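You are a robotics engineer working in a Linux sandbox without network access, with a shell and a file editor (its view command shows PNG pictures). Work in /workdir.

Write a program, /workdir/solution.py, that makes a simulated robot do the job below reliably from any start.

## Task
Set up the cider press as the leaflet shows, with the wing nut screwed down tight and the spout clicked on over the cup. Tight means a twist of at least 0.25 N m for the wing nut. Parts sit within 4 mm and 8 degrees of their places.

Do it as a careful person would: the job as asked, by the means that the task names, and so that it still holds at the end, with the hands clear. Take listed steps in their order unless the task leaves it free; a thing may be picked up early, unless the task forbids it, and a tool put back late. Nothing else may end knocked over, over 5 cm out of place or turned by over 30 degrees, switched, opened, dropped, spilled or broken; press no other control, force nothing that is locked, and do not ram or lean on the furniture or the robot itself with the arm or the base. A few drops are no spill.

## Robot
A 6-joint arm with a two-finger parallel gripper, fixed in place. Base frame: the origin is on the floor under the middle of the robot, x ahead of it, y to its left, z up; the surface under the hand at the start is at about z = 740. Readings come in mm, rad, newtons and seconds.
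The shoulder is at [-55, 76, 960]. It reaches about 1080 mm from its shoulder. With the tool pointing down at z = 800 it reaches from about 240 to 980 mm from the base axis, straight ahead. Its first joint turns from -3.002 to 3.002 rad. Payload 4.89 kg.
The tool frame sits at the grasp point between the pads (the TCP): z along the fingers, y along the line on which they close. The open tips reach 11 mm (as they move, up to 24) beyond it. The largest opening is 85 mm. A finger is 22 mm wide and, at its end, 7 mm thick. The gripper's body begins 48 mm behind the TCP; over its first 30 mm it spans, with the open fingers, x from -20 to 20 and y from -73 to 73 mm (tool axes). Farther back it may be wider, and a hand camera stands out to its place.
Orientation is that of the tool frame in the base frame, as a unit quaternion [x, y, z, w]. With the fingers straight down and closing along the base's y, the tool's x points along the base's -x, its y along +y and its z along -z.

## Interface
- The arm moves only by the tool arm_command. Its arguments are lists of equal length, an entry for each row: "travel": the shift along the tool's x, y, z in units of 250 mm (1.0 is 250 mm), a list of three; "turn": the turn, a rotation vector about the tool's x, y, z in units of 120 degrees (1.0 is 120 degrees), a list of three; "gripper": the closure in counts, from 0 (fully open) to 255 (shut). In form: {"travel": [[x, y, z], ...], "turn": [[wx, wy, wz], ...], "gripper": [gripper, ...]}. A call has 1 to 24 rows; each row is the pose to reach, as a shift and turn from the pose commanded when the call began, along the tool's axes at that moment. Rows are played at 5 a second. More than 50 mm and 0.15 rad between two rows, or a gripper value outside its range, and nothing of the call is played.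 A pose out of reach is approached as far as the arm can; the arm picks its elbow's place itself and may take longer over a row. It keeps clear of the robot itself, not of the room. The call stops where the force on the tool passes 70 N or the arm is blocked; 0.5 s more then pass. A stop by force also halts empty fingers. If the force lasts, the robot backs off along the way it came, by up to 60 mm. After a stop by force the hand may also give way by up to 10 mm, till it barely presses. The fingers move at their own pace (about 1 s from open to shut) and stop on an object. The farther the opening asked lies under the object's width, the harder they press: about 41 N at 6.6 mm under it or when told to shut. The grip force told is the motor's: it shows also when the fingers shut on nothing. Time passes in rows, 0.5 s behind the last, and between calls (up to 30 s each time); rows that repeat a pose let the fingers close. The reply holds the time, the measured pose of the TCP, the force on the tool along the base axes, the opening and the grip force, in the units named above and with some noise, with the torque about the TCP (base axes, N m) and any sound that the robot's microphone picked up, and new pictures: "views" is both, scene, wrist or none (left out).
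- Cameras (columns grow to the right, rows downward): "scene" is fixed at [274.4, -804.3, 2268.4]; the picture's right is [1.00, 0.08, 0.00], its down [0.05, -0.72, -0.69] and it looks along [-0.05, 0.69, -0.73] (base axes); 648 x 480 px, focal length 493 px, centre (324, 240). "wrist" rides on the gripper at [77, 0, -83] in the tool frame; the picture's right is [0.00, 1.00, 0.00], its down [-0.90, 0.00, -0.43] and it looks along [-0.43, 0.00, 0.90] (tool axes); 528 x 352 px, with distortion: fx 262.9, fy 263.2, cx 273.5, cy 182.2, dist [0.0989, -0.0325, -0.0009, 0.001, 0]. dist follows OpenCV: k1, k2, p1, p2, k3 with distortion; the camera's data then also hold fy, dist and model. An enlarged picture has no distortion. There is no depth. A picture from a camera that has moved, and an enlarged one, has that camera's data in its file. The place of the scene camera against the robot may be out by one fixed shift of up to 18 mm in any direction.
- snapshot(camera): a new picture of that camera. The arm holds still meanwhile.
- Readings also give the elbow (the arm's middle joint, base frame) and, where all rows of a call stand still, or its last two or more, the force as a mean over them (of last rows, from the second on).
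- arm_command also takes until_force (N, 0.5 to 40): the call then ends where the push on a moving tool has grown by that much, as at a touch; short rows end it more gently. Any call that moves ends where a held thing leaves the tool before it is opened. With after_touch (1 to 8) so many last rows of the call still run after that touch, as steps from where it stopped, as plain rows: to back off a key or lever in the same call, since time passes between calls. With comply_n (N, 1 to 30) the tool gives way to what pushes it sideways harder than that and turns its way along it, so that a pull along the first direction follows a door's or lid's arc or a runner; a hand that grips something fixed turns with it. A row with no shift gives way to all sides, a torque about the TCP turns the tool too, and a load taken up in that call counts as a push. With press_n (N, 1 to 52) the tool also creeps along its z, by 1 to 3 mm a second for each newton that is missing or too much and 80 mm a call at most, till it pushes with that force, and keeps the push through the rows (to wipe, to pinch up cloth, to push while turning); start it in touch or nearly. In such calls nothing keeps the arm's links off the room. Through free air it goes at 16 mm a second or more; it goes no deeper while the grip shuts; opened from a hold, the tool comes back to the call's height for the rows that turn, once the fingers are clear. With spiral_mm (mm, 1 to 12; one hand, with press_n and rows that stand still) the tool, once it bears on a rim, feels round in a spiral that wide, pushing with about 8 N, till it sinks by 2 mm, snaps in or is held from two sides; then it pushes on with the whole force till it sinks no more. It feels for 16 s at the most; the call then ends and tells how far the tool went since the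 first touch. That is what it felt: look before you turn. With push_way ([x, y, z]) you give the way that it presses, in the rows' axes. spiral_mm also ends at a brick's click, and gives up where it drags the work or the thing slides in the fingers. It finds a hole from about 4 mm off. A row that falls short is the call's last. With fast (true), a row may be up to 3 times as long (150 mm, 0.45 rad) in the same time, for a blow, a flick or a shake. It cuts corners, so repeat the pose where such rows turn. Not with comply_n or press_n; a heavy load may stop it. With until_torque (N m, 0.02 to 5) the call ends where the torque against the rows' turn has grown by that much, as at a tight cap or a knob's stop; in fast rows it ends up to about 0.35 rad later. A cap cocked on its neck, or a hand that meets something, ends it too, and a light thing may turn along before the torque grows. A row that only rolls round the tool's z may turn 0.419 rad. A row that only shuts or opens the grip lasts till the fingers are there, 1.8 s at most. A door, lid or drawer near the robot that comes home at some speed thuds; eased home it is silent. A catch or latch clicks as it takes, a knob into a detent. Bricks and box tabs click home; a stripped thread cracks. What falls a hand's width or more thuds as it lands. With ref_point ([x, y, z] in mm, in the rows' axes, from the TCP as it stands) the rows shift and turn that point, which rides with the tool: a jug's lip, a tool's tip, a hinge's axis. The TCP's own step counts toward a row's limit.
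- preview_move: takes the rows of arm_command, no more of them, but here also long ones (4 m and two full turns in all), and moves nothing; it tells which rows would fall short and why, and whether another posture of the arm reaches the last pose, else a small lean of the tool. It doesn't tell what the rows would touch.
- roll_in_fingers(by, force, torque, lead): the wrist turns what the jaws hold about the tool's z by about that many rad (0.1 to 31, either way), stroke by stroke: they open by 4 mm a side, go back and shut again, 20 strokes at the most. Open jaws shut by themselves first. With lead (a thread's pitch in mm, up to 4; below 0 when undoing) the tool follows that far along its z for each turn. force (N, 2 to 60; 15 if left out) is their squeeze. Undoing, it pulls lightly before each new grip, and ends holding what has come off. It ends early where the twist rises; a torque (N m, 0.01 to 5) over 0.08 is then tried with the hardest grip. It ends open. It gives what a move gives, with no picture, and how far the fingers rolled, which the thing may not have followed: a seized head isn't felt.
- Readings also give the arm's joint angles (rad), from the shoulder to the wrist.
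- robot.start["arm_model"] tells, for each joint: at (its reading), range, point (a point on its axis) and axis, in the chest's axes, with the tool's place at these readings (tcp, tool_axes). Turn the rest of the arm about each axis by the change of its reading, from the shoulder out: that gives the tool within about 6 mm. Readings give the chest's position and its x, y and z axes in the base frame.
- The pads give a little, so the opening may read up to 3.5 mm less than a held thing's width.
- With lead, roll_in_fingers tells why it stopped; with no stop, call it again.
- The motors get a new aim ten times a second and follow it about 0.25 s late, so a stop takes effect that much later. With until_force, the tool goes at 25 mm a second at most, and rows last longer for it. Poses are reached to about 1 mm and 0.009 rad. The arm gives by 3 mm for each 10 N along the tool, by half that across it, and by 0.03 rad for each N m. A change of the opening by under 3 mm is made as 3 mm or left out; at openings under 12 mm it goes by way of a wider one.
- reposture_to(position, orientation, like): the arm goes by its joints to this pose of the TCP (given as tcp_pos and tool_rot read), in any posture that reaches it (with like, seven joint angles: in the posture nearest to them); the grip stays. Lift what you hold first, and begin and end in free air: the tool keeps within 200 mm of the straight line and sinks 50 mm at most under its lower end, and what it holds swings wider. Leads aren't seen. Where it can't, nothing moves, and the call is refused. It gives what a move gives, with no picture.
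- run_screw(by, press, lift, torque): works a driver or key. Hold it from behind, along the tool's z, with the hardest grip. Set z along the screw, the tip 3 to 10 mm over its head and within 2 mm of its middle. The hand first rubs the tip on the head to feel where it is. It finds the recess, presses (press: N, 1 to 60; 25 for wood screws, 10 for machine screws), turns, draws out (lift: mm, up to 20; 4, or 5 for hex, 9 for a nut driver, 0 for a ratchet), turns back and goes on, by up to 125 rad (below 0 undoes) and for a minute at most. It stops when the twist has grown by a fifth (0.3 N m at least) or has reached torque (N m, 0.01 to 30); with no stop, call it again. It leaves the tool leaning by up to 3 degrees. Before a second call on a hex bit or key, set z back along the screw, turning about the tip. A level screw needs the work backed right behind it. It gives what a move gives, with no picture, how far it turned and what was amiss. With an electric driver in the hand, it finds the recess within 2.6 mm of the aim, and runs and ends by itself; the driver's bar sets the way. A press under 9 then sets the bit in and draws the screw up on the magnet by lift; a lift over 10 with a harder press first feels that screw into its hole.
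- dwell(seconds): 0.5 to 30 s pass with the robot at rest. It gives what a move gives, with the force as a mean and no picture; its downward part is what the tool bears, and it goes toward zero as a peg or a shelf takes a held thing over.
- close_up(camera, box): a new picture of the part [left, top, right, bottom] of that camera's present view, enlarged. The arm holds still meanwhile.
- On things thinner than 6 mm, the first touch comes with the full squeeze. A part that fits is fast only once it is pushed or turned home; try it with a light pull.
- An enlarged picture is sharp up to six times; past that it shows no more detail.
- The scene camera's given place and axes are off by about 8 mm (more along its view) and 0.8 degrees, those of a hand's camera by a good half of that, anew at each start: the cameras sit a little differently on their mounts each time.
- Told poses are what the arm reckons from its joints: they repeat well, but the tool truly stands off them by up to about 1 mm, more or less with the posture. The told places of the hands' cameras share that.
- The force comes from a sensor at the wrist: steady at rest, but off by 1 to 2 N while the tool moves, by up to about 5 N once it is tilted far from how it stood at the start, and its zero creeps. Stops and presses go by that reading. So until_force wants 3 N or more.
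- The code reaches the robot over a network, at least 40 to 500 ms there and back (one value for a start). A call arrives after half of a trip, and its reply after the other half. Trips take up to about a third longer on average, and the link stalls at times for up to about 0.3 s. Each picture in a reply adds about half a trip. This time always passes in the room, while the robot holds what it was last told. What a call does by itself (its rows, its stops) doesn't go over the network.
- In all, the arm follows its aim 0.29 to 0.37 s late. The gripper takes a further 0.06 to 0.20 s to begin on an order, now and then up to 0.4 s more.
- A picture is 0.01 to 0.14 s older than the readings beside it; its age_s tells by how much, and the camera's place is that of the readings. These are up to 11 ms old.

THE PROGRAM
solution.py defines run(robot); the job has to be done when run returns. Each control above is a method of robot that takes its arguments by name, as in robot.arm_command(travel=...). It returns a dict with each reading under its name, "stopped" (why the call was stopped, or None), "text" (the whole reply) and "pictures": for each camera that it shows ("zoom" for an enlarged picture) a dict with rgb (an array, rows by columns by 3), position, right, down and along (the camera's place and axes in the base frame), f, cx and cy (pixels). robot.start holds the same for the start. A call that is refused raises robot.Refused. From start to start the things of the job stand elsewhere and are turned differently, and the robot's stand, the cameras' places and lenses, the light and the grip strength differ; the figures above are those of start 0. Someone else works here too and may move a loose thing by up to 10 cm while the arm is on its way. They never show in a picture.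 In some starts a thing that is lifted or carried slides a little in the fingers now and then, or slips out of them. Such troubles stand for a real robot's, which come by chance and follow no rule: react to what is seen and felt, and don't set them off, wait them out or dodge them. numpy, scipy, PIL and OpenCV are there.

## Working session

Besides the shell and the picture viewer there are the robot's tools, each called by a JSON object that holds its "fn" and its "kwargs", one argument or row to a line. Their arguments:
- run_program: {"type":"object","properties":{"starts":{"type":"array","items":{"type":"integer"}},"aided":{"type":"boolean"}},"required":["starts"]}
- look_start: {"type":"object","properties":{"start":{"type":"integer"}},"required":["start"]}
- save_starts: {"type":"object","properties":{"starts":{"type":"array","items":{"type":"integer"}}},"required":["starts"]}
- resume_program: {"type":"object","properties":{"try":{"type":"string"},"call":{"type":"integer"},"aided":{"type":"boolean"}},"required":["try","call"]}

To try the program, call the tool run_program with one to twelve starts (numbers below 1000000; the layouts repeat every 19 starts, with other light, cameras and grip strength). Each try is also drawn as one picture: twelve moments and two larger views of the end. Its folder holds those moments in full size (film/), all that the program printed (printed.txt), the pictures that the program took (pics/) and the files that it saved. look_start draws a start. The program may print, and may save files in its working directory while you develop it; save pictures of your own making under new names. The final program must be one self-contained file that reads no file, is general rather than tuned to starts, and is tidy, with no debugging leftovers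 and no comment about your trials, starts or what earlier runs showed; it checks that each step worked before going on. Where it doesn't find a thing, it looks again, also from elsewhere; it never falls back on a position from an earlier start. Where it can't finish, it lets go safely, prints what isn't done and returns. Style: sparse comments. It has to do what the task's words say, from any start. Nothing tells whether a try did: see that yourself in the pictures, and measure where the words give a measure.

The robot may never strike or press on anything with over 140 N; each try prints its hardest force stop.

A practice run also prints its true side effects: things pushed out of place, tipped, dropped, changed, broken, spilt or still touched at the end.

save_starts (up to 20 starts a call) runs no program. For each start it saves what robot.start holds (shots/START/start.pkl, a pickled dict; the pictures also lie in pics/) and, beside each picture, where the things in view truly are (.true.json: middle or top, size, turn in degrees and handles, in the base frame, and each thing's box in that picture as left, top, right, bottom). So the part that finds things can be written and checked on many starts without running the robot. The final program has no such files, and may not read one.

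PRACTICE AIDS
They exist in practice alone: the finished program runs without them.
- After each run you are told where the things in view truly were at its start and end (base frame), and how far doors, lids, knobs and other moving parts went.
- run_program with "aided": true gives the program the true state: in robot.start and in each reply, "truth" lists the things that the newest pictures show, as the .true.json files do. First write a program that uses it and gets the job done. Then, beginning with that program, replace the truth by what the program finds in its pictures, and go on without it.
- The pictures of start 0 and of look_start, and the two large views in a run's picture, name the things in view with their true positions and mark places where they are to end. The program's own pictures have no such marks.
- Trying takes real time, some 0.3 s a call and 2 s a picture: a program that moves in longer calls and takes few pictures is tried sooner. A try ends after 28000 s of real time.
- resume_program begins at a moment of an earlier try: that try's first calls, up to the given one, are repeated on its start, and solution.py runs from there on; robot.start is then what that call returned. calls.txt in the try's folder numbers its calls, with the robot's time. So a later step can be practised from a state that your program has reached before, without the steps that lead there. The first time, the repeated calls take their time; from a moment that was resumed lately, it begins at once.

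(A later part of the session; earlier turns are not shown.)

```bash
cd /workdir; sed -n 1,430p src/f_job.py
```

```text
# ---------------------------------------------------------------- the job

class Thing:
    def __init__(self, kind, T, score=0.0):
        self.kind, self.T, self.score, self.shape = kind, T, score, SHAPES[kind]
        self.examined = False

    @property
    def middle(self):
        return put(self.T, self.shape.middle)

    @property
    def plain(self):
        """Whether the pictures leave no doubt that it is there."""
        return self.score > SURE + 0.05 * (self.kind != 'basket')

    def cloud(self):
        return put(self.T, self.shape.cloud())


# A part to take, the tool's pose in its frame, the width held, the opening, and where the tool sets it aside.
Choice = collections.namedtuple('Choice', 'thing G width opening aside')
# The leaflet's steps: the part, its seat in the stand's frame, and the height at which it first meets something.
STEPS = [('drain plate', flat(0, 0, 67), POST_TOP), ('basket', flat(0, 0, 71), POST_TOP),
         ('half board', flat(0, 0, 130.8), 146), ('half board', flat(0, 0, 130.8, 180), 146),
         ('block', flat(24, 0, 150.8, 90), 158.8), ('block', flat(-24, 0, 150.8, 90), 158.8),
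         ('block', flat(0, 24, 164.8), 172.8), ('block', flat(0, -24, 164.8), 172.8),
         ('pressure plate', flat(0, 0, 186.8), POST_TOP), ('wing nut', flat(0, 0, 206.5), POST_TOP),
         ('cup', flat(0, RING_Y, 14.4), 17.3), ('spout', flat(0, -99, 64), 77.4)]
TABLE, TRAY_FLOOR, HIGH = 740.0, 6.0, POST_TOP + 25
FAINT, SURE, GOOD = 0.34, 0.42, 0.58
PITCH = 1.75
SNUG, TWIST = 0.12, 0.45


def alike(kind, T):
    """The poses that a part can't be told from."""
    return [T @ flat(0, 0, 0, a) for a in range(0, 360, PERIOD[kind] or 15)]


def rests(kind):
    """The ways up in which a fallen part may lie, each with its lowest point at zero."""
    for tipped in range(0, 91 if kind == 'block' else 181, 18):
        n = max(1, round(PERIOD[kind] * np.sin(np.radians(tipped)) / 20))
        for spin in np.arange(n) * PERIOD[kind] / n:
            R = about(X, tipped) @ about(Z, spin)
            yield pose(-Z * (SHAPES[kind].v @ R[2]).min(), R)


class Job:
    def __init__(self, robot):
        self.arm = Arm(robot)
        self.stand, self.located = flat(0, 0, TABLE), False
        self.press = SHAPES['stand']
        self.things, self.fitted, self.doubted, self.unsure, self.failed = [], [], [], [], []
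        self.held, self.choice, self.widths, self.zero = None, None, None, 0.0

    @property
    def table(self):
        return self.stand[2, 3]

    # ------------------------------------------------------------ moving

    def raised(self, T, height):
        points = np.vstack([hand_corners(T, self.arm.width), self.arm.knuckles(T) - KNUCKLE * Z])
        if self.held:
            points = np.vstack([points, put(T @ self.held.T, self.held.shape.v)])
        return self.arm.within_reach(moved(T, Z * max(0, self.table + height - points[:, 2].min())))

    def cross(self, T):
        """Up and across above everything, if need be by way of an upright hand. Returns whether it got to T."""
        arm = self.arm
        for target in (T, None, T):
            level = about(unit(np.cross(Z, arm.aim[:3, 2])), 180 - lean(arm.aim)) @ arm.aim[:3, :3]
            end = self.raised(pose(arm.aim[:3, 3], level), HIGH) if target is None else target
            across = arm.between(self.raised(arm.aim, HIGH), end, 130, turning=0.37)
            arm.go(self.raised(arm.aim, 90), *[self.raised(U, HIGH) for U in (arm.aim, *across)],
                   step=22 if self.held else 45, free=True)
            if norm(apart(T, arm.T) * [1, 1, 1, 50, 50, 50]) < 6:
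                return True
            note('NOT THERE', arm.text[-300:])
        return False

    def travel(self, T):
        """Across to T and down to it by touch. Returns whether the way was free."""
        arm = self.arm
        d = apart(T, arm.aim)
        if (norm(d[:2]) > 12 or norm(d[3:]) > 0.15) and not self.cross(self.raised(T, HIGH)):
            return False
        if norm(apart(T, arm.aim)[:3]) < 1 or arm.go(self.raised(T, 90), T, step=20, free=True, until_force=10):
            return True
        note('STOPPED', arm.text)
        arm.go(self.raised(arm.aim, 90), self.raised(arm.aim, HIGH), free=True)
        return False

    def vantage(self, point, distance, bearing, tilt=-12.0, below=-10.0):
        """Brings the camera to look at a point, leaning as much as the arm's reach calls for."""
        outward = np.cross(unit((point - self.arm.base) * [1, 1, 0]), Z)
        for extra, turned in itertools.product((0, 6, -6, 12, -12, 18, 24, 30, 36, 44), (0, 25, -25)):
            T = self.arm.aimed(point, about(outward, extra) @ upright(bearing + turned, tilt), distance, below)
            if self.arm.spare(T) > 5 and abs(self.arm.roll(T)) < 2.8:
                self.travel(T)
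                return
        self.travel(self.raised(self.arm.aimed(point, upright(0, 15), distance, below), HIGH))

    # ------------------------------------------------------------ seeing

    def in_the_way(self, but=()):
        """What may hide things from the camera."""
        shapes = [(fingers_shape(self.arm.width), self.arm.T), (self.press, self.stand)]
        shapes += [(t.shape, t.T) for t in self.things if t.kind != 'tray']
        if self.held:
            shapes.append((self.held.shape, self.arm.T @ self.held.T))
        return [(shape, T) for shape, T in shapes if not any(T is U or shape is U for U in but)]

    def look(self, points=None, margin=0.0):
        view = self.arm.look(points, margin)
        view.blockers = self.in_the_way([self.press] + [t.T for t in self.things])
        return view

    def others(self, but=None):
        shapes = [(self.press, self.stand)] + [(t.shape, t.T) for t in self.things if t.kind != 'tray']
        return [(shape, T) for shape, T in shapes if T is not but]

    def spot_stand(self, view, guesses=()):
        """The stand's pose that a view bears out best, and how well."""
        guesses = [*guesses, *(T for T, _ in Plan(view, self.table, 4.0).candidates(self.press, 360, 2))]
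        return max((fit(self.press, T, [view], (6, 6, 5, 0.6, 0.6, 1.8), count=600) for T in guesses), key=lambda f: f[1])

    def find_stand(self):
        """Looks where the stand was last seen, then along an arc in front of the robot."""
        arc = [about(Z, angle) @ [700, 0, self.table] for angle in (25, 5, 45, -20, 65, -45)]
        for point in [self.stand[:3, 3]] * self.located + arc:
            self.vantage(point, 560, heading(self.stand) + 90 if self.fitted else 20, below=-12)
            for guess, _ in Plan(self.look(), self.table, 4.0, point, 400).candidates(self.press, 360, 3):
                T, score = self.spot_stand(self.look(put(guess, self.press.v), 50))
                note('spot stand', T[:3, 3], heading(T), score)
                if score > SURE:
                    self.stand, self.located = flat(*T[:2, 3], self.table, heading(T)), True
                    return
        raise Trouble('the press stand was not found')

    def calibrate(self):
        """Looks at the stand from all round, which tells how the camera sits on the hand."""
        stations = [(0, 0, 330), (180, 0, 330), (90, 25, 360), (45, -15, 380), (-90, -5, 260)]
        for _ in range(4):
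            self.find_stand()
            views, alone = [], []
            for bearing, tilt, distance in stations:
                self.vantage(put(self.stand, [0, -15, 90]), distance, heading(self.stand) + bearing, tilt, -8)
                view = self.look(put(self.stand, self.press.v), 18)
                T, score = self.spot_stand(view, [self.stand])
                note('calibration view', score)
                if score < SURE or norm(apart(T, self.stand)[:2]) > 40:
                    break
                views.append((view, T))
                alone.append(score)
            else:
                T, mount, scores = fit_mount(self.press, self.stand, views, self.arm.mount)
                note('mount', mount[:3, 3], np.degrees(rotvec(mount[:3, :3])), T[:3, 3], heading(T), scores)
                if min(np.subtract(scores, alone)) > -0.09:
                    self.stand, self.arm.mount = T, mount
                    return
        raise Trouble('the camera could not be set against the stand')

    def floor_at(self, point):
        on_tray = any(np.all(np.abs(put(inv(t.T), point)[:2]) < (138, 128)) for t in self.things if t.kind == 'tray')
        return self.table + TRAY_FLOOR * on_tray

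    def on_table(self, point):
        """The nearest point over the part of the table that the job takes up."""
        trays = [t.middle for t in self.things if t.kind == 'tray']
        middle = np.mean(trays, 0) if len(trays) == 2 else put(self.stand, [0, -44, 0])
        frame = pose(middle, self.stand[:3, :3])
        return put(frame, np.clip(put(inv(frame), point), (-470, -220, -1e3), (600, 230, 1e3)))

    def missing(self, kind):
        total = 2 if kind == 'tray' else sum(step[0] == kind for step in STEPS)
        known = self.things + self.fitted + [self.held] * bool(self.held)
        return total - sum(t.kind == kind for t in known)

    def taken(self, new):
        """Whether a find stands where something else is known to be."""
        if new.kind == 'tray':
            return any(t.kind == 'tray' and norm(t.middle - new.middle) < 240 for t in self.things)
        if sum(t.kind == new.kind and norm(t.middle - new.middle) < 8 for t in self.doubted) > 1:
            return True
        if norm(self.on_table(new.middle) - new.middle) > 1:
            return True
        outlines = [cv2.convexHull(put(T, shape.v)[:, :2].astype(np.float32)) for shape, T in self.others()]
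        own = cv2.convexHull(put(new.T, new.shape.v)[:, :2].astype(np.float32))
        return any(cv2.intersectConvexConvex(own, o)[0] > 0.3 * cv2.contourArea(own) for o in outlines)

    def detect(self, views):
        """Adds the missing things that these views show, the large ones first."""
        plans = {}
        for kind in ('tray', 'basket', 'drain plate', 'half board', 'pressure plate', 'cup', 'block', 'wing nut', 'spout'):
            wanted, shape, found = self.missing(kind), SHAPES[kind], []
            cell, z = (4.0, self.table) if kind == 'tray' else (1.5, self.table + TRAY_FLOOR / 2)
            for view in views if wanted > 0 else []:
                plan = plans.setdefault((id(view), cell), None) or Plan(view, z, cell, extent=380)
                plans[id(view), cell] = plan
                for T, merit in plan.candidates(shape, PERIOD[kind], wanted + 4):
                    new = Thing(kind, T)
                    if merit < 0.4 or self.taken(new) or any(norm(new.middle - t.middle) < 4 for t in found):
                        continue
                    if kind != 'tray':
                        T = moved(T, Z * (self.floor_at(new.middle) - z))
                    doubt = (3, 3, 0 if kind == 'tray' else 1, 0, 0, 3 * bool(PERIOD[kind]))
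                    new.T, new.score = fit(shape, T, views, doubt, blockers=self.others())
                    if kind == 'basket':
                        new.T = by_lugs(new.T, views, self.others())
                    found.append(new)
            for new in sorted(found, key=lambda t: -t.score):
                if new.score > SURE - 0.04 and self.missing(kind) > 0 and not self.taken(new):
                    note('found', kind, put(inv(self.stand), new.middle), new.score)
                    self.things.append(new)

    def survey(self, round_=0):
        """Looks over the table on both sides of the stand; each round from somewhere else."""
        bearing, x, y = [(90, 295, -60), (40, 330, 20), (140, 250, -130), (90, 0, -60), (90, 420, -60), (-60, 300, 60)][round_]
        views = []
        for side in (-1, 1) if x else (1,):
            self.vantage(put(self.stand, [side * x, y, 0]), 520, heading(self.stand) + bearing, -10, -13)
            tiles = [[[side * x + i * 215, y + j * 90 + k * 135, 10] for i in (-1, 1) for k in (-1, 1)] for j in (-1, 1)]
            views += [self.look(put(self.stand, tile)) for tile in tiles]
        self.detect(views)

    def buried(self, thing):
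        """Whether a find would lie inside the table or something else."""
        points = thing.cloud()[::7]
        inner = thing.middle + 0.85 * (points - thing.middle)
        under = points[:, 2] < self.floor_at(thing.middle) - 1
        for shape, T in self.others():
            if norm(put(T, shape.middle) - thing.middle) < shape.radius + thing.shape.radius:
                under |= shape.hides(put(inv(T), thing.middle + 3000 * Z), put(inv(T), inner), 3)
        return under.mean() > 0.35 or points[:, 2].min() < self.table - 5

    def relief(self, point):
        """Returns a function that tells how high the known things stand at places round a point."""
        def cells(points):
            return tuple(np.clip((points[:, :2] - point[:2]) / 5 + 70, 0, 139).astype(int).T)

        heights, points = np.full((140, 140), self.table), self.obstacles(None)
        points = points[points[:, 2] < point[2] + 35]
        np.maximum.at(heights, cells(points), points[:, 2])
        return lambda points: heights[cells(points)]

    def sightings(self, kind, point, margin):
        """Poses, any way up, in which a part may lie near a point, as seen from three sides; the best first."""
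        x, views = put(inv(self.stand), point)[0], []
        for bearing, tilt in ((90, -12), (90, 15), (10 if x > 230 or -200 < x < 0 else 170, 15)):
            self.vantage(point, 400, heading(self.stand) + bearing, tilt)
            views.append(self.look([point], margin))
        keep(self, kind, point, margin, views)
        return self.sight(kind, point, margin, views)

    def guesses(self, kind, point, margin, view):
        """Poses that one view suggests for a part near a point, each resting on what lies under it."""
        shape, relief, z = SHAPES[kind], self.relief(point), max(self.floor_at(point), point[2] - 15)
        known = [(self.press, self.stand)] + [(t.shape, t.T) for t in self.things]
        plan = Plan(view, z, max(1.2, margin / 75), point, 1.3 * margin, known)
        found = [Thing(kind, T, merit - put(rest, shape.middle)[2] / 300) for rest in rests(kind)
                 for T, merit in plan.candidates(shape, 360 if rest[2, 2] < 1 else PERIOD[kind], 4, rest)]
        for guess in sorted(found, key=lambda t: -t.score):
            ray, risen = view.eye - guess.middle, 0.0
            for _ in range(2):
                points = guess.cloud()[::5]
                rise = max(np.percentile(relief(points) - points[:, 2], 88), self.floor_at(guess.middle) - points[:, 2].min())
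                guess.T, risen = moved(guess.T, rise * ray / ray[2]), risen + rise
            if abs(risen) < 45 and not self.buried(guess):
                yield guess

    def sight(self, kind, point, margin, views):
        shape, others, found = SHAPES[kind], self.others(), []
        for guess in itertools.islice(self.guesses(kind, point, margin, views[0]), 30):
            along = pose(guess.middle, turn(np.cross(Z, unit(views[0].eye - guess.middle))))
            T = fit(shape, guess.T, views, (1.5, 1.5, 10, 7, 7, 4), along, others)[0]
            thing = Thing(kind, *fit(shape, T, views, (1, 1, 2, 3, 3, 2), pose(put(T, shape.middle)), others))
            if not self.buried(thing) and norm(self.on_table(thing.middle) - thing.middle) < 30:
                found.append(thing)
        found.sort(key=lambda t: (0.3 - t.score) * sum(len(trace.points) for trace in traces_of(shape, t.T, views, others, 350)))
        for thing in found[:1] if kind == 'basket' else []:
            thing.T = by_lugs(thing.T, views, others)
        note('sightings', kind, margin, *[(*put(inv(self.stand), t.middle).astype(int).tolist(), round(lean(t.T)), round(t.score, 2)) for t in found[:24:4]])
        return found

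    def examine(self, kind, point):
        """Looks closely at where a part seems to be. Returns whether it is there."""
        for thing in self.sightings(kind, point, SHAPES[kind].radius + 22)[:1]:
            thing.examined = True
            note('EXAMINED', kind, put(inv(self.stand), thing.middle).round(), round(lean(thing.T)), thing.score)
            if thing.plain:
                self.things.append(thing)
                return True
            self.unsure.append(thing)
        return False

    def venture(self, kind):
        """Takes the best of the faint finds for the part; the grip will tell."""
        tried = [t.middle for t in self.doubted if t.examined]
        faint = [t for t in self.unsure if t.kind == kind and t.score > FAINT and all(norm(t.middle - p) > 8 for p in tried)]
        self.things += sorted(faint, key=lambda t: -t.score)[:1]
        note('VENTURE', len(faint))

    def hunt(self, kind, site):
        """Looks round a site for a part that has fallen or been moved. Returns whether it was found."""
        found = [t for t in self.sightings(kind, site, 150) if t.score > FAINT]
        found = found[:1] + [t for t in found if norm(t.middle - found[0].middle) > 30][:1]
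        return any(self.examine(kind, t.middle) for t in found)

    def sites(self, point):
        """Where something that was last seen at this point may have come down, the likeliest first."""
        top = max([70] + [put(t.T, t.shape.v)[:, 2].max() for t in self.fitted if t.kind != 'wing nut'])
        away = norm(point[:2] - self.stand[:2, 3])
        levels = sorted({top + 15, min(top, 150) + 15, 85}, reverse=True) * int(away < 150 and point[2] > self.table + 60)
        on_press = [put(self.stand, [0, 0, z]) for z in levels]
        below = [self.on_table(np.r_[point[:2], self.table + 15])]
        return on_press + below if away < 50 else below + on_press

    def searches(self, kind):
        """One search after another for a part whose place isn't known."""
        last = [t.middle for t in self.doubted if t.kind == kind][-1:]
        grid = [put(self.stand, [x, y, 15]) for x in (-340, -120, 120, 330, 500) for y in (-160, 70)]
        grid.sort(key=lambda p: norm(p - last[0]) if last else 0)
        sites = self.sites(*last) + grid if last else [None] * 6 + grid
        for round_ in range(6):
            for site in sites[3 * round_:3 * round_ + 3]:
                if site is not None:
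                    yield self.hunt(kind, site)
            yield self.survey(round_)
            yield self.venture(kind)

    def refit(self, thing, views, doubt=3.0):
        """Fits a loose thing anew: lying flat, or else propped on something. Returns how well it is borne out."""
        yaw = doubt * bool(PERIOD[thing.kind])
        others = self.others(thing.T)
        level = flat(*thing.T[:2, 3], self.floor_at(thing.middle), heading(thing.T))
        T, score = fit(thing.shape, level, views, (doubt, doubt, 0.6, 0.2, 0.2, yaw), blockers=others)
        loose = (1.5, 1.5, 1.5, 2.5, 2.5, 2.5) if thing.examined else (doubt, doubt, 2.5, 6, 6, yaw)
        U, propped = fit(thing.shape, thing.T, views, loose, pose(thing.middle), others)
        note('refit', thing.kind, score, propped, lean(U), U[2, 3] - level[2, 3], T[:3, 3] - thing.T[:3, 3])
        lies_flat = lean(thing.T) < 12 and thing.T[2, 3] - level[2, 3] < 7 and score > propped - 0.05
        thing.T, thing.score = (T, score) if lies_flat else (U, propped)
        if thing.kind == 'basket':
            thing.T = by_lugs(thing.T, views, others)
        return thing.score

    def measure_stand(self):
        """Finds the stand anew after it has moved."""
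        for _ in range(3):
            self.find_stand()
            views = []
            for bearing, tilt in ((90, 10), (0, 0), (180, 0)):
                self.vantage(put(self.stand, [0, -15, 90]), 370, heading(self.stand) + bearing, tilt, -12)
                views.append(self.look(put(self.stand, self.press.v), 14))
            T, score = fit(self.press, self.stand, views, (3, 3, 0.5, 0, 0, 1), count=900)
            note('measured stand', T[:3, 3] - self.stand[:3, 3], heading(T), score)
            if score > SURE:
                self.stand = flat(*T[:2, 3], self.table, heading(T))
                return
        raise Trouble('the press stand could not be measured')

    def check_stand(self, view):
        """The stand's pose as this view bears it out, or None if it has moved."""
        T, score = fit(self.press, self.stand, [view], (1.5, 1.5, 0.8, 0.15, 0.15, 0.6), count=1400)
        d = apart(T, self.stand)
        note('stand', d[:3], np.degrees(d[5]), score)
        if score > SURE and norm(d[:2]) < 2.5:
            seen = nudged(self.stand, 0.6 * d)
            self.stand = nudged(self.stand, 0.25 * d * [1, 1, 0, 0, 0, 1])
            return seen

    # ------------------------------------------------------------ taking

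    def press_cloud(self):
        return np.vstack([SHAPES['stand'].cloud()] + [t.cloud() for t in self.fitted])

    def obstacles(self, but):
        return np.vstack([put(self.stand, self.press_cloud())] + [t.cloud() for t in self.things if t is not but])

    def room(self, T, widths, points, up=Z):
        """The least clearance on the way down to a pose."""
        least = min(hand_corners(T, w)[:, 2].min() for w in widths) - self.table
        for knuckle in self.arm.knuckles(T):
            least = min(least, norm(points[::5] - knuckle).min() - KNUCKLE, knuckle[2] - self.table - KNUCKLE - 20)
        points = points[norm(points[:, :2] - T[:2, 3]) < 230]
        for k, shift in enumerate((0 * up, 12 * up, 30 * up, 60 * up, 120 * up, 120 * up + 60 * Z)):
            for width in widths[:1] if k else widths:
                if least > 0:
                    least = min(least, clearance(moved(T, shift), width, points))
        return least

    def ease(self, T, shift):
        """A cost for how near a pose is to the arm's limits, to what stands round the table, and to grips that failed."""
        spare = min(self.arm.spare(T), self.arm.spare(moved(T, shift)))
        if spare < 0 or -T[2, 2] < STEEPEST:
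            return np.inf
        beyond = max(norm(np.clip(self.stand[:3, :3].T @ (p - self.on_table(p)), [-1e3, 0, 0], [0, 1e3, 0]))
                     for p in self.arm.knuckles(T))
        failures = sum(norm(apart(T, F) * [1, 1, 1, 40, 40, 40]) < 20 for F in self.failed)
        return max(0, 1 - spare / 25) + 4 * max(0, abs(self.arm.roll(T)) - 2.4) + (beyond / 30) ** 2 + 2 * failures

    def seating(self, kind, seat, entry, G, widths):
        """The best way round to seat a part that is held so: its cost and the seat."""
        points, options = put(self.stand, self.press_cloud()), []
        for U in alike('cup' if kind == 'wing nut' else kind, seat):
            T = self.stand @ U @ G
            backward = (self.stand[:3, :3].T @ -T[:3, 2])[1]
            camera = (self.stand[:3, :3].T @ T[:3, 0])[1]
            options.append((self.ease(T, (entry - seat[2, 3] + 20) * Z) + 2 * max(0, backward) + 0.2 * camera
                            + (kind == 'wing nut') * abs(self.arm.roll(T) + 1.7), U))
        best = (np.inf, seat)
        for cost, U in sorted(options, key=lambda o: o[0]):
            if cost < best[0]:
                cost += 3 * max(0, 0.8 - self.room(self.stand @ U @ G, widths, points))
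                best = min(best, (cost, U), key=lambda b: b[0])
        return best

    def plan(self, things, seat, entry):
        """The best part to take and the grip for it. One that can't go straight to its seat is set aside first."""
        kind, best = things[0].kind, (np.inf, None)
        for cost, G, width, opening in sorted(grips(kind), key=lambda g: g[0]):
            if cost > best[0]:
                break
            cost += self.seating(kind, seat, entry, G, (opening, width))[0]
            for thing in things if cost < best[0] else []:
                points = self.obstacles(thing)
```

```bash
cd /workdir; sed -n 431,834p src/f_job.py; cat dev/hooks.py dev/offline.py dev/drops.py
```

```text
                for U in alike(kind, thing.T):
                    T = U @ G
                    total = cost + self.ease(T, 45 * way_up(T)) + 0.1 * norm(rotvec(T[:3, :3] @ self.arm.T[:3, :3].T))
                    for wide in (min(85, opening + 6), opening):
                        if total < best[0]:
                            room = self.room(T, (wide, width), points, way_up(T))
                            tight = 0.3 * (wide == opening) + max(0, 1 - room / 5) + 50 * (room < 0.5) - min(0, room)
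                            if total + tight < best[0]:
                                best = (total + tight, Choice(thing, inv(thing.T) @ T, width, wide, None))
        note('plan', kind, best[0])
        return best[1] if best[0] < 12 else self.plan_aside(things[0]) or best[1]

    def free_spots(self, thing):
        """The roomiest places on the trays."""
        spots = [put(t.T, [x, y, TRAY_FLOOR]) for t in self.things if t.kind == 'tray' for x in (-60, 0, 60) for y in (-55, 0, 55)]
        spots = spots or [np.r_[thing.middle[:2], self.floor_at(thing.middle)]]
        points = np.vstack([put(T, shape.v) for shape, T in self.others(thing.T)])
        room = [min(150, norm((points - p)[:, :2]).min()) - norm(p - thing.middle) / 50 for p in spots]
        return [spots[i] for i in np.argsort(room)[::-1][:3]]

    def landing(self, thing, U, widths):
        """Where to set a thing aside with the tool at U over a floor at zero: the cost and the tool's pose."""
        points = self.obstacles(thing)
        ends = [flat(*spot, angle) @ U for spot in self.free_spots(thing) for angle in range(0, 360, 30)]
        ends = sorted(((self.ease(T, 60 * Z), T) for T in ends), key=lambda e: e[0])
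        return next((e for e in ends if self.room(e[1], widths, points, way_up(e[1])) > 1), (np.inf, None))

    def plan_aside(self, thing):
        """A grip with which a fallen part can be set down on a free spot, as nearly upright as may be."""
        points, options, best = self.obstacles(thing), [], (np.inf, None)
        for cost, G, width in loose_grips(thing.kind, -thing.T[2, :3]):
            T, opening = thing.T @ G, min(85, width + 12)
            if -T[2, 2] > STEEPEST and hand_corners(T, opening)[:, 2].min() > self.floor_at(thing.middle):
                righting, U = set_down_lean(thing.shape, G, opening)
                options.append((cost + righting + np.radians(180 - lean(T)) ** 2 + self.ease(T, 45 * way_up(T)), G, width, opening, U))
        for cost, G, width, opening, U in sorted(options, key=lambda o: o[0]):
            if cost >= best[0]:
                break
            T = thing.T @ G
            room = self.room(T, (opening, width), points, way_up(T))
            cost += max(0, 1 - room / 4)
            sliding = [moved(G, thing.T[:3, :3].T @ way_up(T) * s) for s in (0, 10, 25)]
            if cost >= best[0] or room < 0.7 or clearance(G, width + 3, thing.shape.cloud()) < 0.3 or min(
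                    clearance(S, opening, thing.shape.cloud()) for S in sliding) < 1:
                continue
            ease, end = self.landing(thing, U, (opening, width))
            if cost + ease < best[0]:
                best = (cost + ease, Choice(thing, G, width, opening, end))
        note('PLAN ASIDE', thing.kind, best[0], len(options), best[1] and (best[1].width, round(lean(best[1].aside @ inv(best[1].G)))))
        return best[1]

    def close_look(self, thing, views):
        """Looks at a thing and its neighbours from where the hand is; forgets what isn't as it was."""
        views.append(self.look(put(thing.T, thing.shape.v), 45 if not views else 12))
        if len(views) == 1:
            for t in [t for t in self.things if t is not thing and t.kind != 'tray']:
                if Trace(views[0], t.shape, t.T, self.others(t.T)).shown > 0.7 and self.refit(t, views) < FAINT:
                    self.forget(t)
        least = min(SURE, 0.85 * thing.score) if thing.examined else SURE if thing.kind == 'basket' else GOOD
        if self.refit(thing, views[-1:]) > least and (len(views) == 1 or self.refit(thing, views, 1.0) > min(least, SURE)):
            return True
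        self.second_look(thing)
        return False

    def second_look(self, thing):
        self.forget(thing)
        if not self.examine(thing.kind, thing.middle):
            self.hunt(thing.kind, thing.middle)

    def forget(self, thing):
        self.things = [t for t in self.things if t is not thing]
        self.doubted.append(thing)

    def reach_down(self, T, up):
        """Brings the open fingers down round a part. Returns whether they got there."""
        arm = self.arm
        if arm.go(moved(T, 8 * up), step=8, until_force=6) and arm.go(T, step=2, until_force=5):
            return True
        note('touch on the way down', arm.T[:3, 3] - T[:3, 3], arm.force)
        near = arm.T[2, 3] - T[2, 3] < 3
        arm.go(moved(arm.aim, up))
        return near

    def pick(self, things, seat, entry):
        """One try at lifting one of these parts. Returns the choice if it is in the hand."""
        arm, views = self.arm, []
        for looking in (True, False):
            choice = self.plan(things, seat, entry)
            if not choice:
                if things[0].examined and things[0].plain:
                    raise Trouble(f'there is no way to grip the {things[0].kind}')
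                return self.forget(things[0]) if things[0].examined else self.second_look(things[0])
            things, T = [choice.thing], choice.thing.T @ choice.G
            up = way_up(T)
            there = self.travel(arm.within_reach(moved(T, 120 * up)))
            there = there and (looking or arm.go(moved(T, 45 * up), step=20, free=True, until_force=8))
            if not there:
                self.failed.append(T)
                arm.lift(40)
                self.measure_stand()
            if not there or not self.close_look(choice.thing, views):
                return None
        planned, T = T, choice.thing.T @ choice.G
        if norm(apart(T, planned)[:3]) > 8:
            return None
        arm.jaws(choice.opening)
        arm.go(moved(T, 45 * up))
        if not (self.reach_down(T, up) and arm.grasp(choice.width, 0 if choice.aside is None else 12)):
            note('MISSED', arm.width, arm.squeeze, arm.force, arm.T[:3, 3] - T[:3, 3])
            arm.jaws(choice.opening)
            arm.go(moved(T, 45 * up), step=15)
            self.failed.append(T)
            return self.second_look(choice.thing)
        note('gripped', arm.width, arm.squeeze, arm.force, arm.T[:3, 3] - T[:3, 3])
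        self.things.remove(choice.thing)
        self.unsure, self.failed = [], []
        self.held, self.choice = Thing(choice.thing.kind, inv(choice.G)), choice
        self.widths = (grips(self.held.kind)[0][3] if choice.aside is None else choice.opening, choice.width)
        arm.lift(40, step=10)
        note('lifted', arm.width, arm.squeeze, arm.force, arm.moment)
        return choice

    def set_aside(self, T, hang=0.0, force=4):
        """Puts the held part down by touch and sees how it has come to lie."""
        arm, held = self.arm, self.held
        self.cross(self.raised(T, HIGH + hang))
        free = arm.force[2]
        arm.go(arm.within_reach(moved(T, (hang + 20) * Z)), step=20, free=True, until_force=8)
        if arm.force[2] - free < 5:
            arm.go(moved(T, -15 * Z), step=2, until_force=force)
        middle = put(arm.T @ held.T, held.shape.middle)
        arm.jaws(max(self.widths[0], arm.width + 8))
        self.held = None
        arm.go(moved(arm.aim, 60 * way_up(arm.aim)), step=10, free=True)
        arm.jaws(85)
        self.second_look(Thing(held.kind, flat(*middle[:2], self.floor_at(middle) + 15) @ pose(-held.shape.middle)))

    def put_back(self):
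        """Lays down a part that has turned in the fingers. It may hang low; the tray turns it back."""
        thing, hang = self.choice.thing, 2 * self.held.shape.radius
        T, self.held.T = thing.T @ self.choice.G, inv(self.choice.G)
        end = self.landing(thing, moved(T, -np.r_[T[:2, 3], self.floor_at(thing.middle)]), self.widths)[1]
        T = T if end is None else end
        self.cross(self.raised(self.arm.aim, HIGH + hang))
        self.set_aside(T, hang, 9)

    def take(self, kind, seat, entry):
        searches, tries = self.searches(kind), 0
        while tries < 12:
            self.arm.jaws(85)
            things = [t for t in self.things if t.kind == kind]
            if not things:
                if next(searches, 'none left') == 'none left':
                    raise Trouble(f'the {kind} was not found')
                continue
            tries += 1
            choice = self.pick([t for t in things if t.examined] or things, seat, entry)
            if choice and choice.aside is None:
                return
            if choice:
                self.set_aside(choice.aside)
                searches = self.searches(kind)
        raise Trouble(f'the {kind} could not be taken')

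    # ------------------------------------------------------------ seating

    def check_held(self):
        """Measures how the part sits in the fingers. Returns whether that is still much as it was taken."""
        held, T = self.held, self.arm.T
        view = self.look(put(T @ held.T, held.shape.v), 10)
        view.blockers = view.blockers[:1]
        pads = T @ pose(Z * (tip_reach(self.arm.width) - 6))
        fits = [fit(held.shape, T @ held.T, [view], doubt, pads, count=600)
                for doubt in ((1.2, 0.8, 1.2, 2, 2, 2), (4, 0.8, 4, 1.5, 9, 1.5), (3, 1, 3, 6, 6, 6))]
        U, score = max(zip(fits, (0.03, 0.01, 0)), key=lambda f: f[0][1] + f[1])[0]
        note('held', (inv(T) @ U)[:3, 3] - held.T[:3, 3], np.degrees(rotvec((inv(T) @ U)[:3, :3] @ held.T[:3, :3].T)), [f[1] for f in fits])
        held.T = inv(T) @ U
        slid = apart(U @ self.choice.G @ inv(T) @ pads, pads)
        return score > 0.68 * self.choice.thing.score and norm(slid[:3]) < 8 and norm(slid[3:]) < np.radians(12)

    def line_up(self, seat, entry):
        """Brings the held part over its seat. Returns the tool's pose that puts it there."""
        arm, held = self.arm, self.held
        hover = (entry - seat[2, 3] + 14) * Z
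        for _ in range(3):
            for _ in range(4 * self.travel(moved(self.stand @ seat @ inv(held.T), hover))):
                if not self.check_held():
                    note('ASKEW', held.kind)
                    self.put_back()
                    raise Askew
                S = self.check_stand(self.look(put(self.stand, self.press.v), 10))
                if S is None:
                    break
                T = S @ seat @ inv(held.T)
                off = apart(moved(S @ seat, hover), arm.T @ held.T)
                note('off', off[:3], np.degrees(off[3:]))
                arm.go(moved(T, hover))
                if norm(off[:2]) < 1.5 and norm(off[3:]) < 0.04:
                    return T
            self.measure_stand()
        raise Trouble(f'the {held.kind} could not be lined up with the press')

    def lower(self, T, depth, enough=2.5):
        """Lowers the hand by touch, giving way where the part rubs; depth is how far above T the part first
        meets something. Returns whether it came within enough of T."""
        arm, free = self.arm, self.arm.force
        legs = [(depth + 3, 5, 5), (max(depth - 8, 3), 1.5, 5), (4, 5, 7), (-3, 1, 5)]
        for _ in range(4):
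            for height, step, force in legs:
                if arm.aim[2, 3] - T[2, 3] > height + 0.5:
                    done = arm.go(moved(T, height * Z), step=step, until_force=force)
                    note('lower', height, arm.T[:3, 3] - T[:3, 3], arm.force - free, bool(arm.stopped))
                    if not done or arm.force[2] - free[2] > 3:
                        break
            if arm.T[2, 3] - T[2, 3] < enough:
                return True
            arm.nudge(-Z * max(0, 6 - arm.force[2] + free[2]) / 3)
            aside = (arm.force - free) * [1, 1, 0]
            note('aside', arm.T[:3, 3] - T[:3, 3], arm.force - free)
            if norm(aside) < 1.5:
                break
            T = moved(T, 0.8 * unit(aside))
            arm.go(moved(T, (arm.T[2, 3] - T[2, 3] + 1.5) * Z), step=3)
        return arm.T[2, 3] - T[2, 3] < enough

    def set_down(self, seat, entry, enough=2.5):
        """Lowers the held part onto its seat, feeling round it if need be. Returns the tool's pose for that seat."""
        arm = self.arm
        for k in range(10):
            aside = about(Z, 100 * k) @ X * (1.3 + 0.1 * k) * (k > 1)
            T = moved(self.line_up(seat, entry), aside)
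            self.zero = arm.moment[2]
            if self.lower(T, entry - seat[2, 3], enough):
                return T
            arm.go(moved(arm.aim, (T[2, 3] + entry - seat[2, 3] + 14 - arm.aim[2, 3]) * Z), step=8)
        raise Trouble(f'the {self.held.kind} would not go into its place')

    def let_go(self, lift):
        arm = self.arm
        arm.jaws(max(arm.width, self.widths[0]))
        self.held = None
        arm.lift(15, step=4)
        arm.lift(lift, step=25)

    def in_place(self, kind, seat):
        """Whether the part is seen in its seat."""
        shape = SHAPES[kind]
        self.arm.jaws(85)
        for bearing in (None, 90, 20, 160):
            if bearing is not None:
                self.vantage(put(self.stand @ seat, shape.middle), 280, heading(self.stand) + bearing, 0, -12)
            view = self.look(put(self.stand @ seat, shape.v), 30)
            whole = Shape(*self.press.solids, *[placed(solid, seat) for solid in shape.solids])
            S, around = fit(whole, self.stand, [view], (1, 1, 0.8, 0.15, 0.15, 0.5), count=1400)
            T, score = fit(shape, S @ seat, [view], (1.5, 1.5, 1.5, 2, 2, 2 * bool(PERIOD[kind])), blockers=[(self.press, S)])
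            d = apart(T, S @ seat)
            note('seated', kind, d[:3], np.degrees(d[3:]), score, around)
            if score > min(SURE, 0.8 * self.choice.thing.score) and norm(d[:3]) < 3 and norm(d[3:]) < np.radians(4.5):
                self.fitted.append(Thing(kind, seat))
                self.press = whole
                return True
        return False

    # ------------------------------------------------------------ the nut and the spout

    def stroke(self, axis, gap, twist):
        """Turns the gripped nut by up to half a turn; gap is its height over the plate. Returns the twist reached."""
        arm, start, done = self.arm, self.arm.aim, 0.0
        push = 1.2 * (gap > 9)

        def turned(angle):
            return axis @ flat(0, 0, -PITCH * angle / 360 - push * min(1, angle / 20), -angle) @ inv(axis) @ start

        most = 0
        while most < 180 and arm.spare(turned(most + 4)) > 0 and arm.roll(turned(most + 4)) > arm.roll(turned(most)):
            most += 4
        snug = twist >= SNUG
        while done < most - 1 and twist < TWIST:
            running = not snug and gap - PITCH * (done + 90) / 360 > 1.2
            span = min(most - done, 90 if running else 4 if snug else 16)
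            rows = [turned(a) for a in np.linspace(done, done + span, int(span / 7) + 2)[1:]]
            arm.play(rows + rows[-1:], **({'until_torque': 0.25} if running else {}))
            done = 90 + wrap(heading(start) - heading(arm.aim) - 90)
            twist = SNUG if arm.stopped else arm.moment[2] - self.zero
            snug = twist >= SNUG or (snug and done < 12)
            note('twist', done, twist, arm.T[:3, 3] - arm.aim[:3, 3], arm.force, arm.moment, arm.width, bool(arm.stopped))
        return twist

    def screw(self, T):
        """Screws the nut down from the post's end, taking a new grip for each half turn."""
        arm, shape, seated, twist = self.arm, self.held.shape, (T @ self.held.T)[2, 3], 0.0
        N, (_, G, width, _) = arm.aim @ self.held.T, grips('wing nut')[0]
        for _ in range(26):
            spins = range(0, 180, 15)
            try:
                if arm.holds:
                    twist, spins = self.stroke(flat(*N[:3, 3]), N[2, 3] - seated, twist), [0]
            except Slip:
                note('NUT SLIPPED')
                spins = range(0, 180, 15)
            N, clear = arm.T @ self.held.T, 30 * Z * (len(spins) > 1)
            arm.jaws(85)
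            self.held, self.zero = None, arm.moment[2]
            arm.go(moved(arm.aim, clear))
            view = self.look(put(N, shape.v), 10)
            N, score = max((fit(shape, N @ flat(0, 0, 0, a), [view], (1, 1, 1, 0.5, 0.5, 4), count=600) for a in spins),
                           key=lambda f: f[1])
            note('nut', N[:3, 3] - [*self.stand[:2, 3], seated], lean(N), score)
            if score < SURE or (twist >= TWIST and N[2, 3] - seated > 3):
                break
            if twist >= TWIST:
                return heading(inv(self.stand) @ N)
            N = min(alike('wing nut', flat(*N[:3, 3], heading(N))), key=lambda U: abs(arm.roll(U @ G) + 1.35))
            arm.go(moved(N @ G, clear), N @ G)
            self.zero = (self.zero + arm.moment[2]) / 2
            self.held = Thing('wing nut', inv(G))
            arm.grasp(width)
            note('regrip', arm.width, arm.force, arm.T[:3, 3] - arm.aim[:3, 3])
        raise Trouble('the wing nut could not be screwed down tight')

    def click_on(self, seat, entry):
        """Sets the spout on its ledge, slides it back against the pan and pushes till it snaps in."""
        arm = self.arm
        for _ in range(4):
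            self.set_down(moved(seat, -3.5 * Y), entry)
            back = self.stand[:3, 1]
            arm.nudge(0.3 * Z)
            free = arm.force
            for _ in range(8):
                arm.nudge(back)
                note('back', arm.force - free)
                if (free - arm.force) @ back > 2.5:
                    arm.nudge(-1.2 * back)
                    break
            rest, fast = arm.aim, False
            while not fast and arm.force[2] - free[2] < 30 and rest[2, 3] - arm.aim[2, 3] < 16:
                arm.nudge(-Z)
                fast = 'snap' in arm.text or 'click' in arm.text
                note('push', arm.T[:3, 3] - rest[:3, 3], arm.force - free, fast)
            arm.go(moved(arm.aim, Z * (arm.force[2] - free[2]) / 2.6), step=3)
            if fast or not arm.go(moved(arm.aim, 12 * Z), step=1, until_force=4):
                return
        raise Trouble('the spout would not click on')

    # ------------------------------------------------------------ the steps

    def place(self, seat, entry):
        kind = self.held.kind
        if kind == 'wing nut':
            return flat(*seat[:3, 3], self.screw(self.set_down(seat, entry, enough=entry - seat[2, 3] - 3.5)))
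        (self.click_on if kind == 'spout' else self.set_down)(seat, entry)
        return seat

    def step(self, kind, seat, entry):
        for _ in range(12):
            try:
                self.take(kind, seat, entry)
                seat = self.seating(kind, seat, entry, inv(self.held.T), self.widths)[1]
                seat = self.place(seat, entry)
                last = self.stand @ seat
            except Askew:
                continue
            except Slip:
                last = self.arm.T @ self.held.T
                note('SLIP' if self.arm.stopped else 'slip', kind, put(inv(self.stand) @ last, self.held.shape.middle).round())
            at_seat = norm((last - self.stand @ seat)[:2, 3]) < 30
            self.let_go(max(50, POST_TOP - seat[2, 3]) if at_seat else 20)
            if at_seat and self.in_place(kind, seat):
                return
            save(self, 'slip%d' % STATE['calls'])
            self.arm.jaws(85)
            self.doubted.append(Thing(kind, last))
            any(self.hunt(kind, site) for site in self.sites(self.doubted[-1].middle))
        raise Trouble(f'the {kind} is not in its place')

    def withdraw(self):
        """Puts back what is still in the hand, unless it is fast, and leaves the hand clear."""
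        arm = self.arm
        try:
            if arm.holds and arm.go(moved(arm.aim, 15 * Z), step=2, until_force=6):
                self.travel(moved(self.choice.thing.T @ self.choice.G, 20 * Z))
                arm.go(moved(arm.aim, -250 * Z), step=4, until_force=5)
        except Slip:
            pass
        if self.held:
            self.let_go(20)
        arm.go(self.raised(arm.aim, 90), self.raised(arm.aim, POST_TOP + 80), free=True)


def run(robot):
    job = Job(robot)
    try:
        job.calibrate()
        job.survey()
        for step in STEPS:
            job.step(*step)
            save(job, 's%d' % len(job.fitted))
        print('The cider press is set up.')
    except (Trouble, robot.Refused) as trouble:
        print(f'Stopped: {trouble}. Not done:', ', '.join(kind for kind, *_ in STEPS[len(job.fitted):]))
    try:
        job.withdraw()
    except (Trouble, robot.Refused) as trouble:
        print(f'The hand is not clear: {trouble}')
import glob,json,pickle,time,os
for f in sorted(glob.glob('/workdir/src/*.py')): exec(compile(open(f).read(),f,'exec'))
np.set_printoptions(precision=2,suppress=True,linewidth=200)
STATE={'calls':0,'pic':0,'clock':0}
def note(*a):
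    l=['[%d p%d]'%(STATE['calls'],STATE['pic']),*[round(float(x),2) if isinstance(x,(float,np.floating)) else (np.array(x) if isinstance(x,list) else x) for x in a]]
    with open('notes.txt','a') as o: print(*l,file=o)
    if a[0].isupper() and a[0]!='CHECKPOINT': print(*[str(x)[:60] for x in l],flush=True)
class Spy:
    def __init__(s,r): s.r=r; s.start=r.start; s.Refused=r.Refused
    def __getattr__(s,n):
        f=getattr(s.r,n)
        def g(**k):
            STATE['calls']+=1; rep=f(**k)
            if n=='close_up': STATE['pic']+=1
            if 'truth' in rep and rep['truth']: STATE['truth']=rep['truth']
            with open('log.txt','a') as o: o.write('[%d] %s %s\n   %s\n'%(STATE['calls'],n,{a:b for a,b in k.items() if a not in('travel','turn','gripper')},rep['text'].replace('\n',' | ')[:700]))
            return rep
        return g
_fit=fit
def fit(shape,belief,views,doubt,axes=None,blockers=(),count=350):
    T,sc=_fit(shape,belief,views,doubt,axes,blockers,count)
    v=views[-1]
    if not hasattr(v,'dbg'): v.dbg=STATE['pic']; v.items={}
    if sc>0.3 or len(v.items)==0: v.items[(id(shape),tuple(np.round(belief[:2,3]/15)))]=(shape,T,blockers)
    STATE['last']=v
    if STATE.get('drawn') is not None and STATE['drawn'] is not v: flush()
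    STATE['drawn']=v
    return T,sc
def flush():
    v=STATE.get('drawn')
    if v is None: return
    im=(255*(v.rgb/255.)**0.8).astype(np.uint8)[...,::-1].copy()
    for sh,T,bl in v.items.values():
        t=Trace(v,sh,T,bl,count=600)
        for p in v.pixel(put(T,t.points)): cv2.circle(im,tuple(np.round(p*8).astype(int)),4,(0,255,0),-1,cv2.LINE_AA,3)
    cv2.imwrite('fit_%03d.jpg'%v.dbg,im)
def save(job,name):
    r=job.arm.robot; job.arm.robot=None
    pickle.dump((dict(job.arm.__dict__),job.stand,[(t.kind,t.T,t.score) for t in job.things],[(t.kind,t.T) for t in job.fitted],job.held and (job.held.kind,job.held.T),getattr(job,'widths',None)),open(name+'.pkl','wb')); job.arm.robot=r
    note('CHECKPOINT',name)
def load(robot,path):
    a,stand,things,fitted,held,widths=pickle.load(open(path,'rb'))
    job=Job.__new__(Job); job.arm=Arm.__new__(Arm); job.arm.__dict__.update(a); job.arm.robot=robot
    job.stand=stand; job.things=[Thing(*t) for t in things]; job.fitted=[Thing(*t) for t in fitted]; job.held=held and Thing(*held); job.doubted=[]; job.unsure=[]; job.failed=[]; job.located=True; job.choice=None; job.arm.__dict__.setdefault('holds',None); job.zero=0; job.arm.holds=a.get('holds'); job.widths=widths
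    job.press=Shape(*SHAPES['stand'].solids,*[placed(s,t.T) for t in job.fitted for s in t.shape.solids])
    job.arm.read(robot.dwell(seconds=0.5))
    return job

def keep(job,kind,point,margin,views):
    pickle.dump((kind,point,margin,[(v.rgb,v.T,v.f,v.c) for v in views],job.stand,[(t.kind,t.T) for t in job.things],[(t.kind,t.T) for t in job.fitted],job.arm.T),open('sight_%03d.pkl'%STATE['pic'],'wb'))
_examine=Job.examine
def examine(self,kind,point):
    seen=[]; old=self.sight
    def sight(*a):
        f=old(*a); seen.append((a[-1],f)); return f
    self.sight=sight
    try: r=_examine(self,kind,point)
    finally: del self.sight
    views,found=seen[0]; ims=[]
    for v in views:
        im=(255*(v.rgb/255.)**0.8).astype(np.uint8)[...,::-1].copy()
        for t in found[:1]:
            for p in v.pixel(put(t.T,Trace(v,t.shape,t.T,self.others(t.T),count=600).points)): cv2.circle(im,tuple(np.round(p*8).astype(int)),4,(0,255,0) if r else (0,0,255),-1,cv2.LINE_AA,3)
            cv2.putText(im,'%d %s %.2f lean %d'%(STATE['pic'],kind,t.score,lean(t.T)),(5,25),0,0.8,(0,255,255),2)
        ims.append(im)
    cv2.imwrite('exam_%03d.jpg'%STATE['pic'],np.hstack(ims))
    return r
Job.examine=examine
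import os; os.makedirs('/tmp/off',exist_ok=True); os.chdir('/tmp/off')
exec(open('/workdir/dev/hooks.py').read())
fit=_fit
def note(*a): print('   ',*[round(float(x),2) if isinstance(x,(float,np.floating)) else x for x in a])
class FakeRobot:
    def __init__(s,n): s.start=pickle.load(open(f'/workdir/shots/{n%19}/start.pkl','rb'))
def scene(path):
    kind,point,margin,vs,stand,things,fitted,armT=pickle.load(open(path,'rb'))
    job=Job(FakeRobot(int(path.split('_start')[1].split('/')[0]))); job.stand=stand
    job.things=[Thing(*t) for t in things]; job.fitted=[Thing(*t) for t in fitted]; job.arm.T=job.arm.aim=armT
    job.press=Shape(*SHAPES['stand'].solids,*[placed(s,t.T) for t in job.fitted for s in t.shape.solids])
    views=[View(dict(position=T[:3,3],right=T[:3,0],down=T[:3,1],along=T[:3,2],f=f[0],fy=f[1],cx=c[0]+.5,cy=c[1]+.5,rgb=rgb)) for rgb,T,f,c in vs]
    return job,kind,point,margin,views
# practice only: lets parts go on purpose, to exercise the recovery
def inject(modes,seed,chance=1.0,kinds=None):
    old=Job.line_up; done=set()
    def line_up(self,seat,entry):
        n=len(self.fitted); arm=self.arm
        rng=np.random.default_rng([seed,n,int(abs(self.arm.base[0]*7+self.stand[0,3]*3+self.stand[1,3]))//20])
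        if n in done or rng.random()>chance or (kinds and self.held.kind not in kinds): return old(self,seat,entry)
        done.add(n); mode=rng.choice(list(modes))
        A=self.raised(arm.aim,POST_TOP+25); B=self.raised(self.stand@seat@inv(self.held.T),POST_TOP+25)
        if mode=='A': arm.go(arm.within_reach(moved(arm.aim,Z*rng.uniform(0,200))),free=True)
        elif mode=='B':
            rows=arm.between(A,B,20,free=True); arm.go(A,free=True); arm.play(rows[:max(1,int(len(rows)*rng.uniform(0.2,0.8)))])
        elif mode=='P':
            rows=arm.between(A,B,20,free=True); arm.go(A,free=True); arm.play(rows[:max(1,int(len(rows)*rng.uniform(0.75,1.0)))])
        elif mode=='C':
            spot=self.free_spots(self.held)[0]; best=None
            for _ in range(400):
                R=about(Z,rng.uniform(0,360))@about(unit(np.r_[rng.normal(size=2),0]),rng.uniform(40,88))@np.diag([-1.,1,-1])
                T=self.raised(pose(spot,R),rng.uniform(15,70)+20)
                if arm.spare(T)>10 and abs(arm.roll(T))<2.5 and lean(T@self.held.T)>rng.uniform(60,110) and self.room(T,(85,),self.obstacles(None))>5: best=T; break
            if best is not None: self.travel(best)
        note('DROP',mode,self.held.kind,put(inv(self.stand)@arm.T@self.held.T,self.held.shape.middle).round())
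        arm.jaws(min(85,arm.width+14)); arm.robot.dwell(seconds=1.0)
        raise Slip
    Job.line_up=line_up
```

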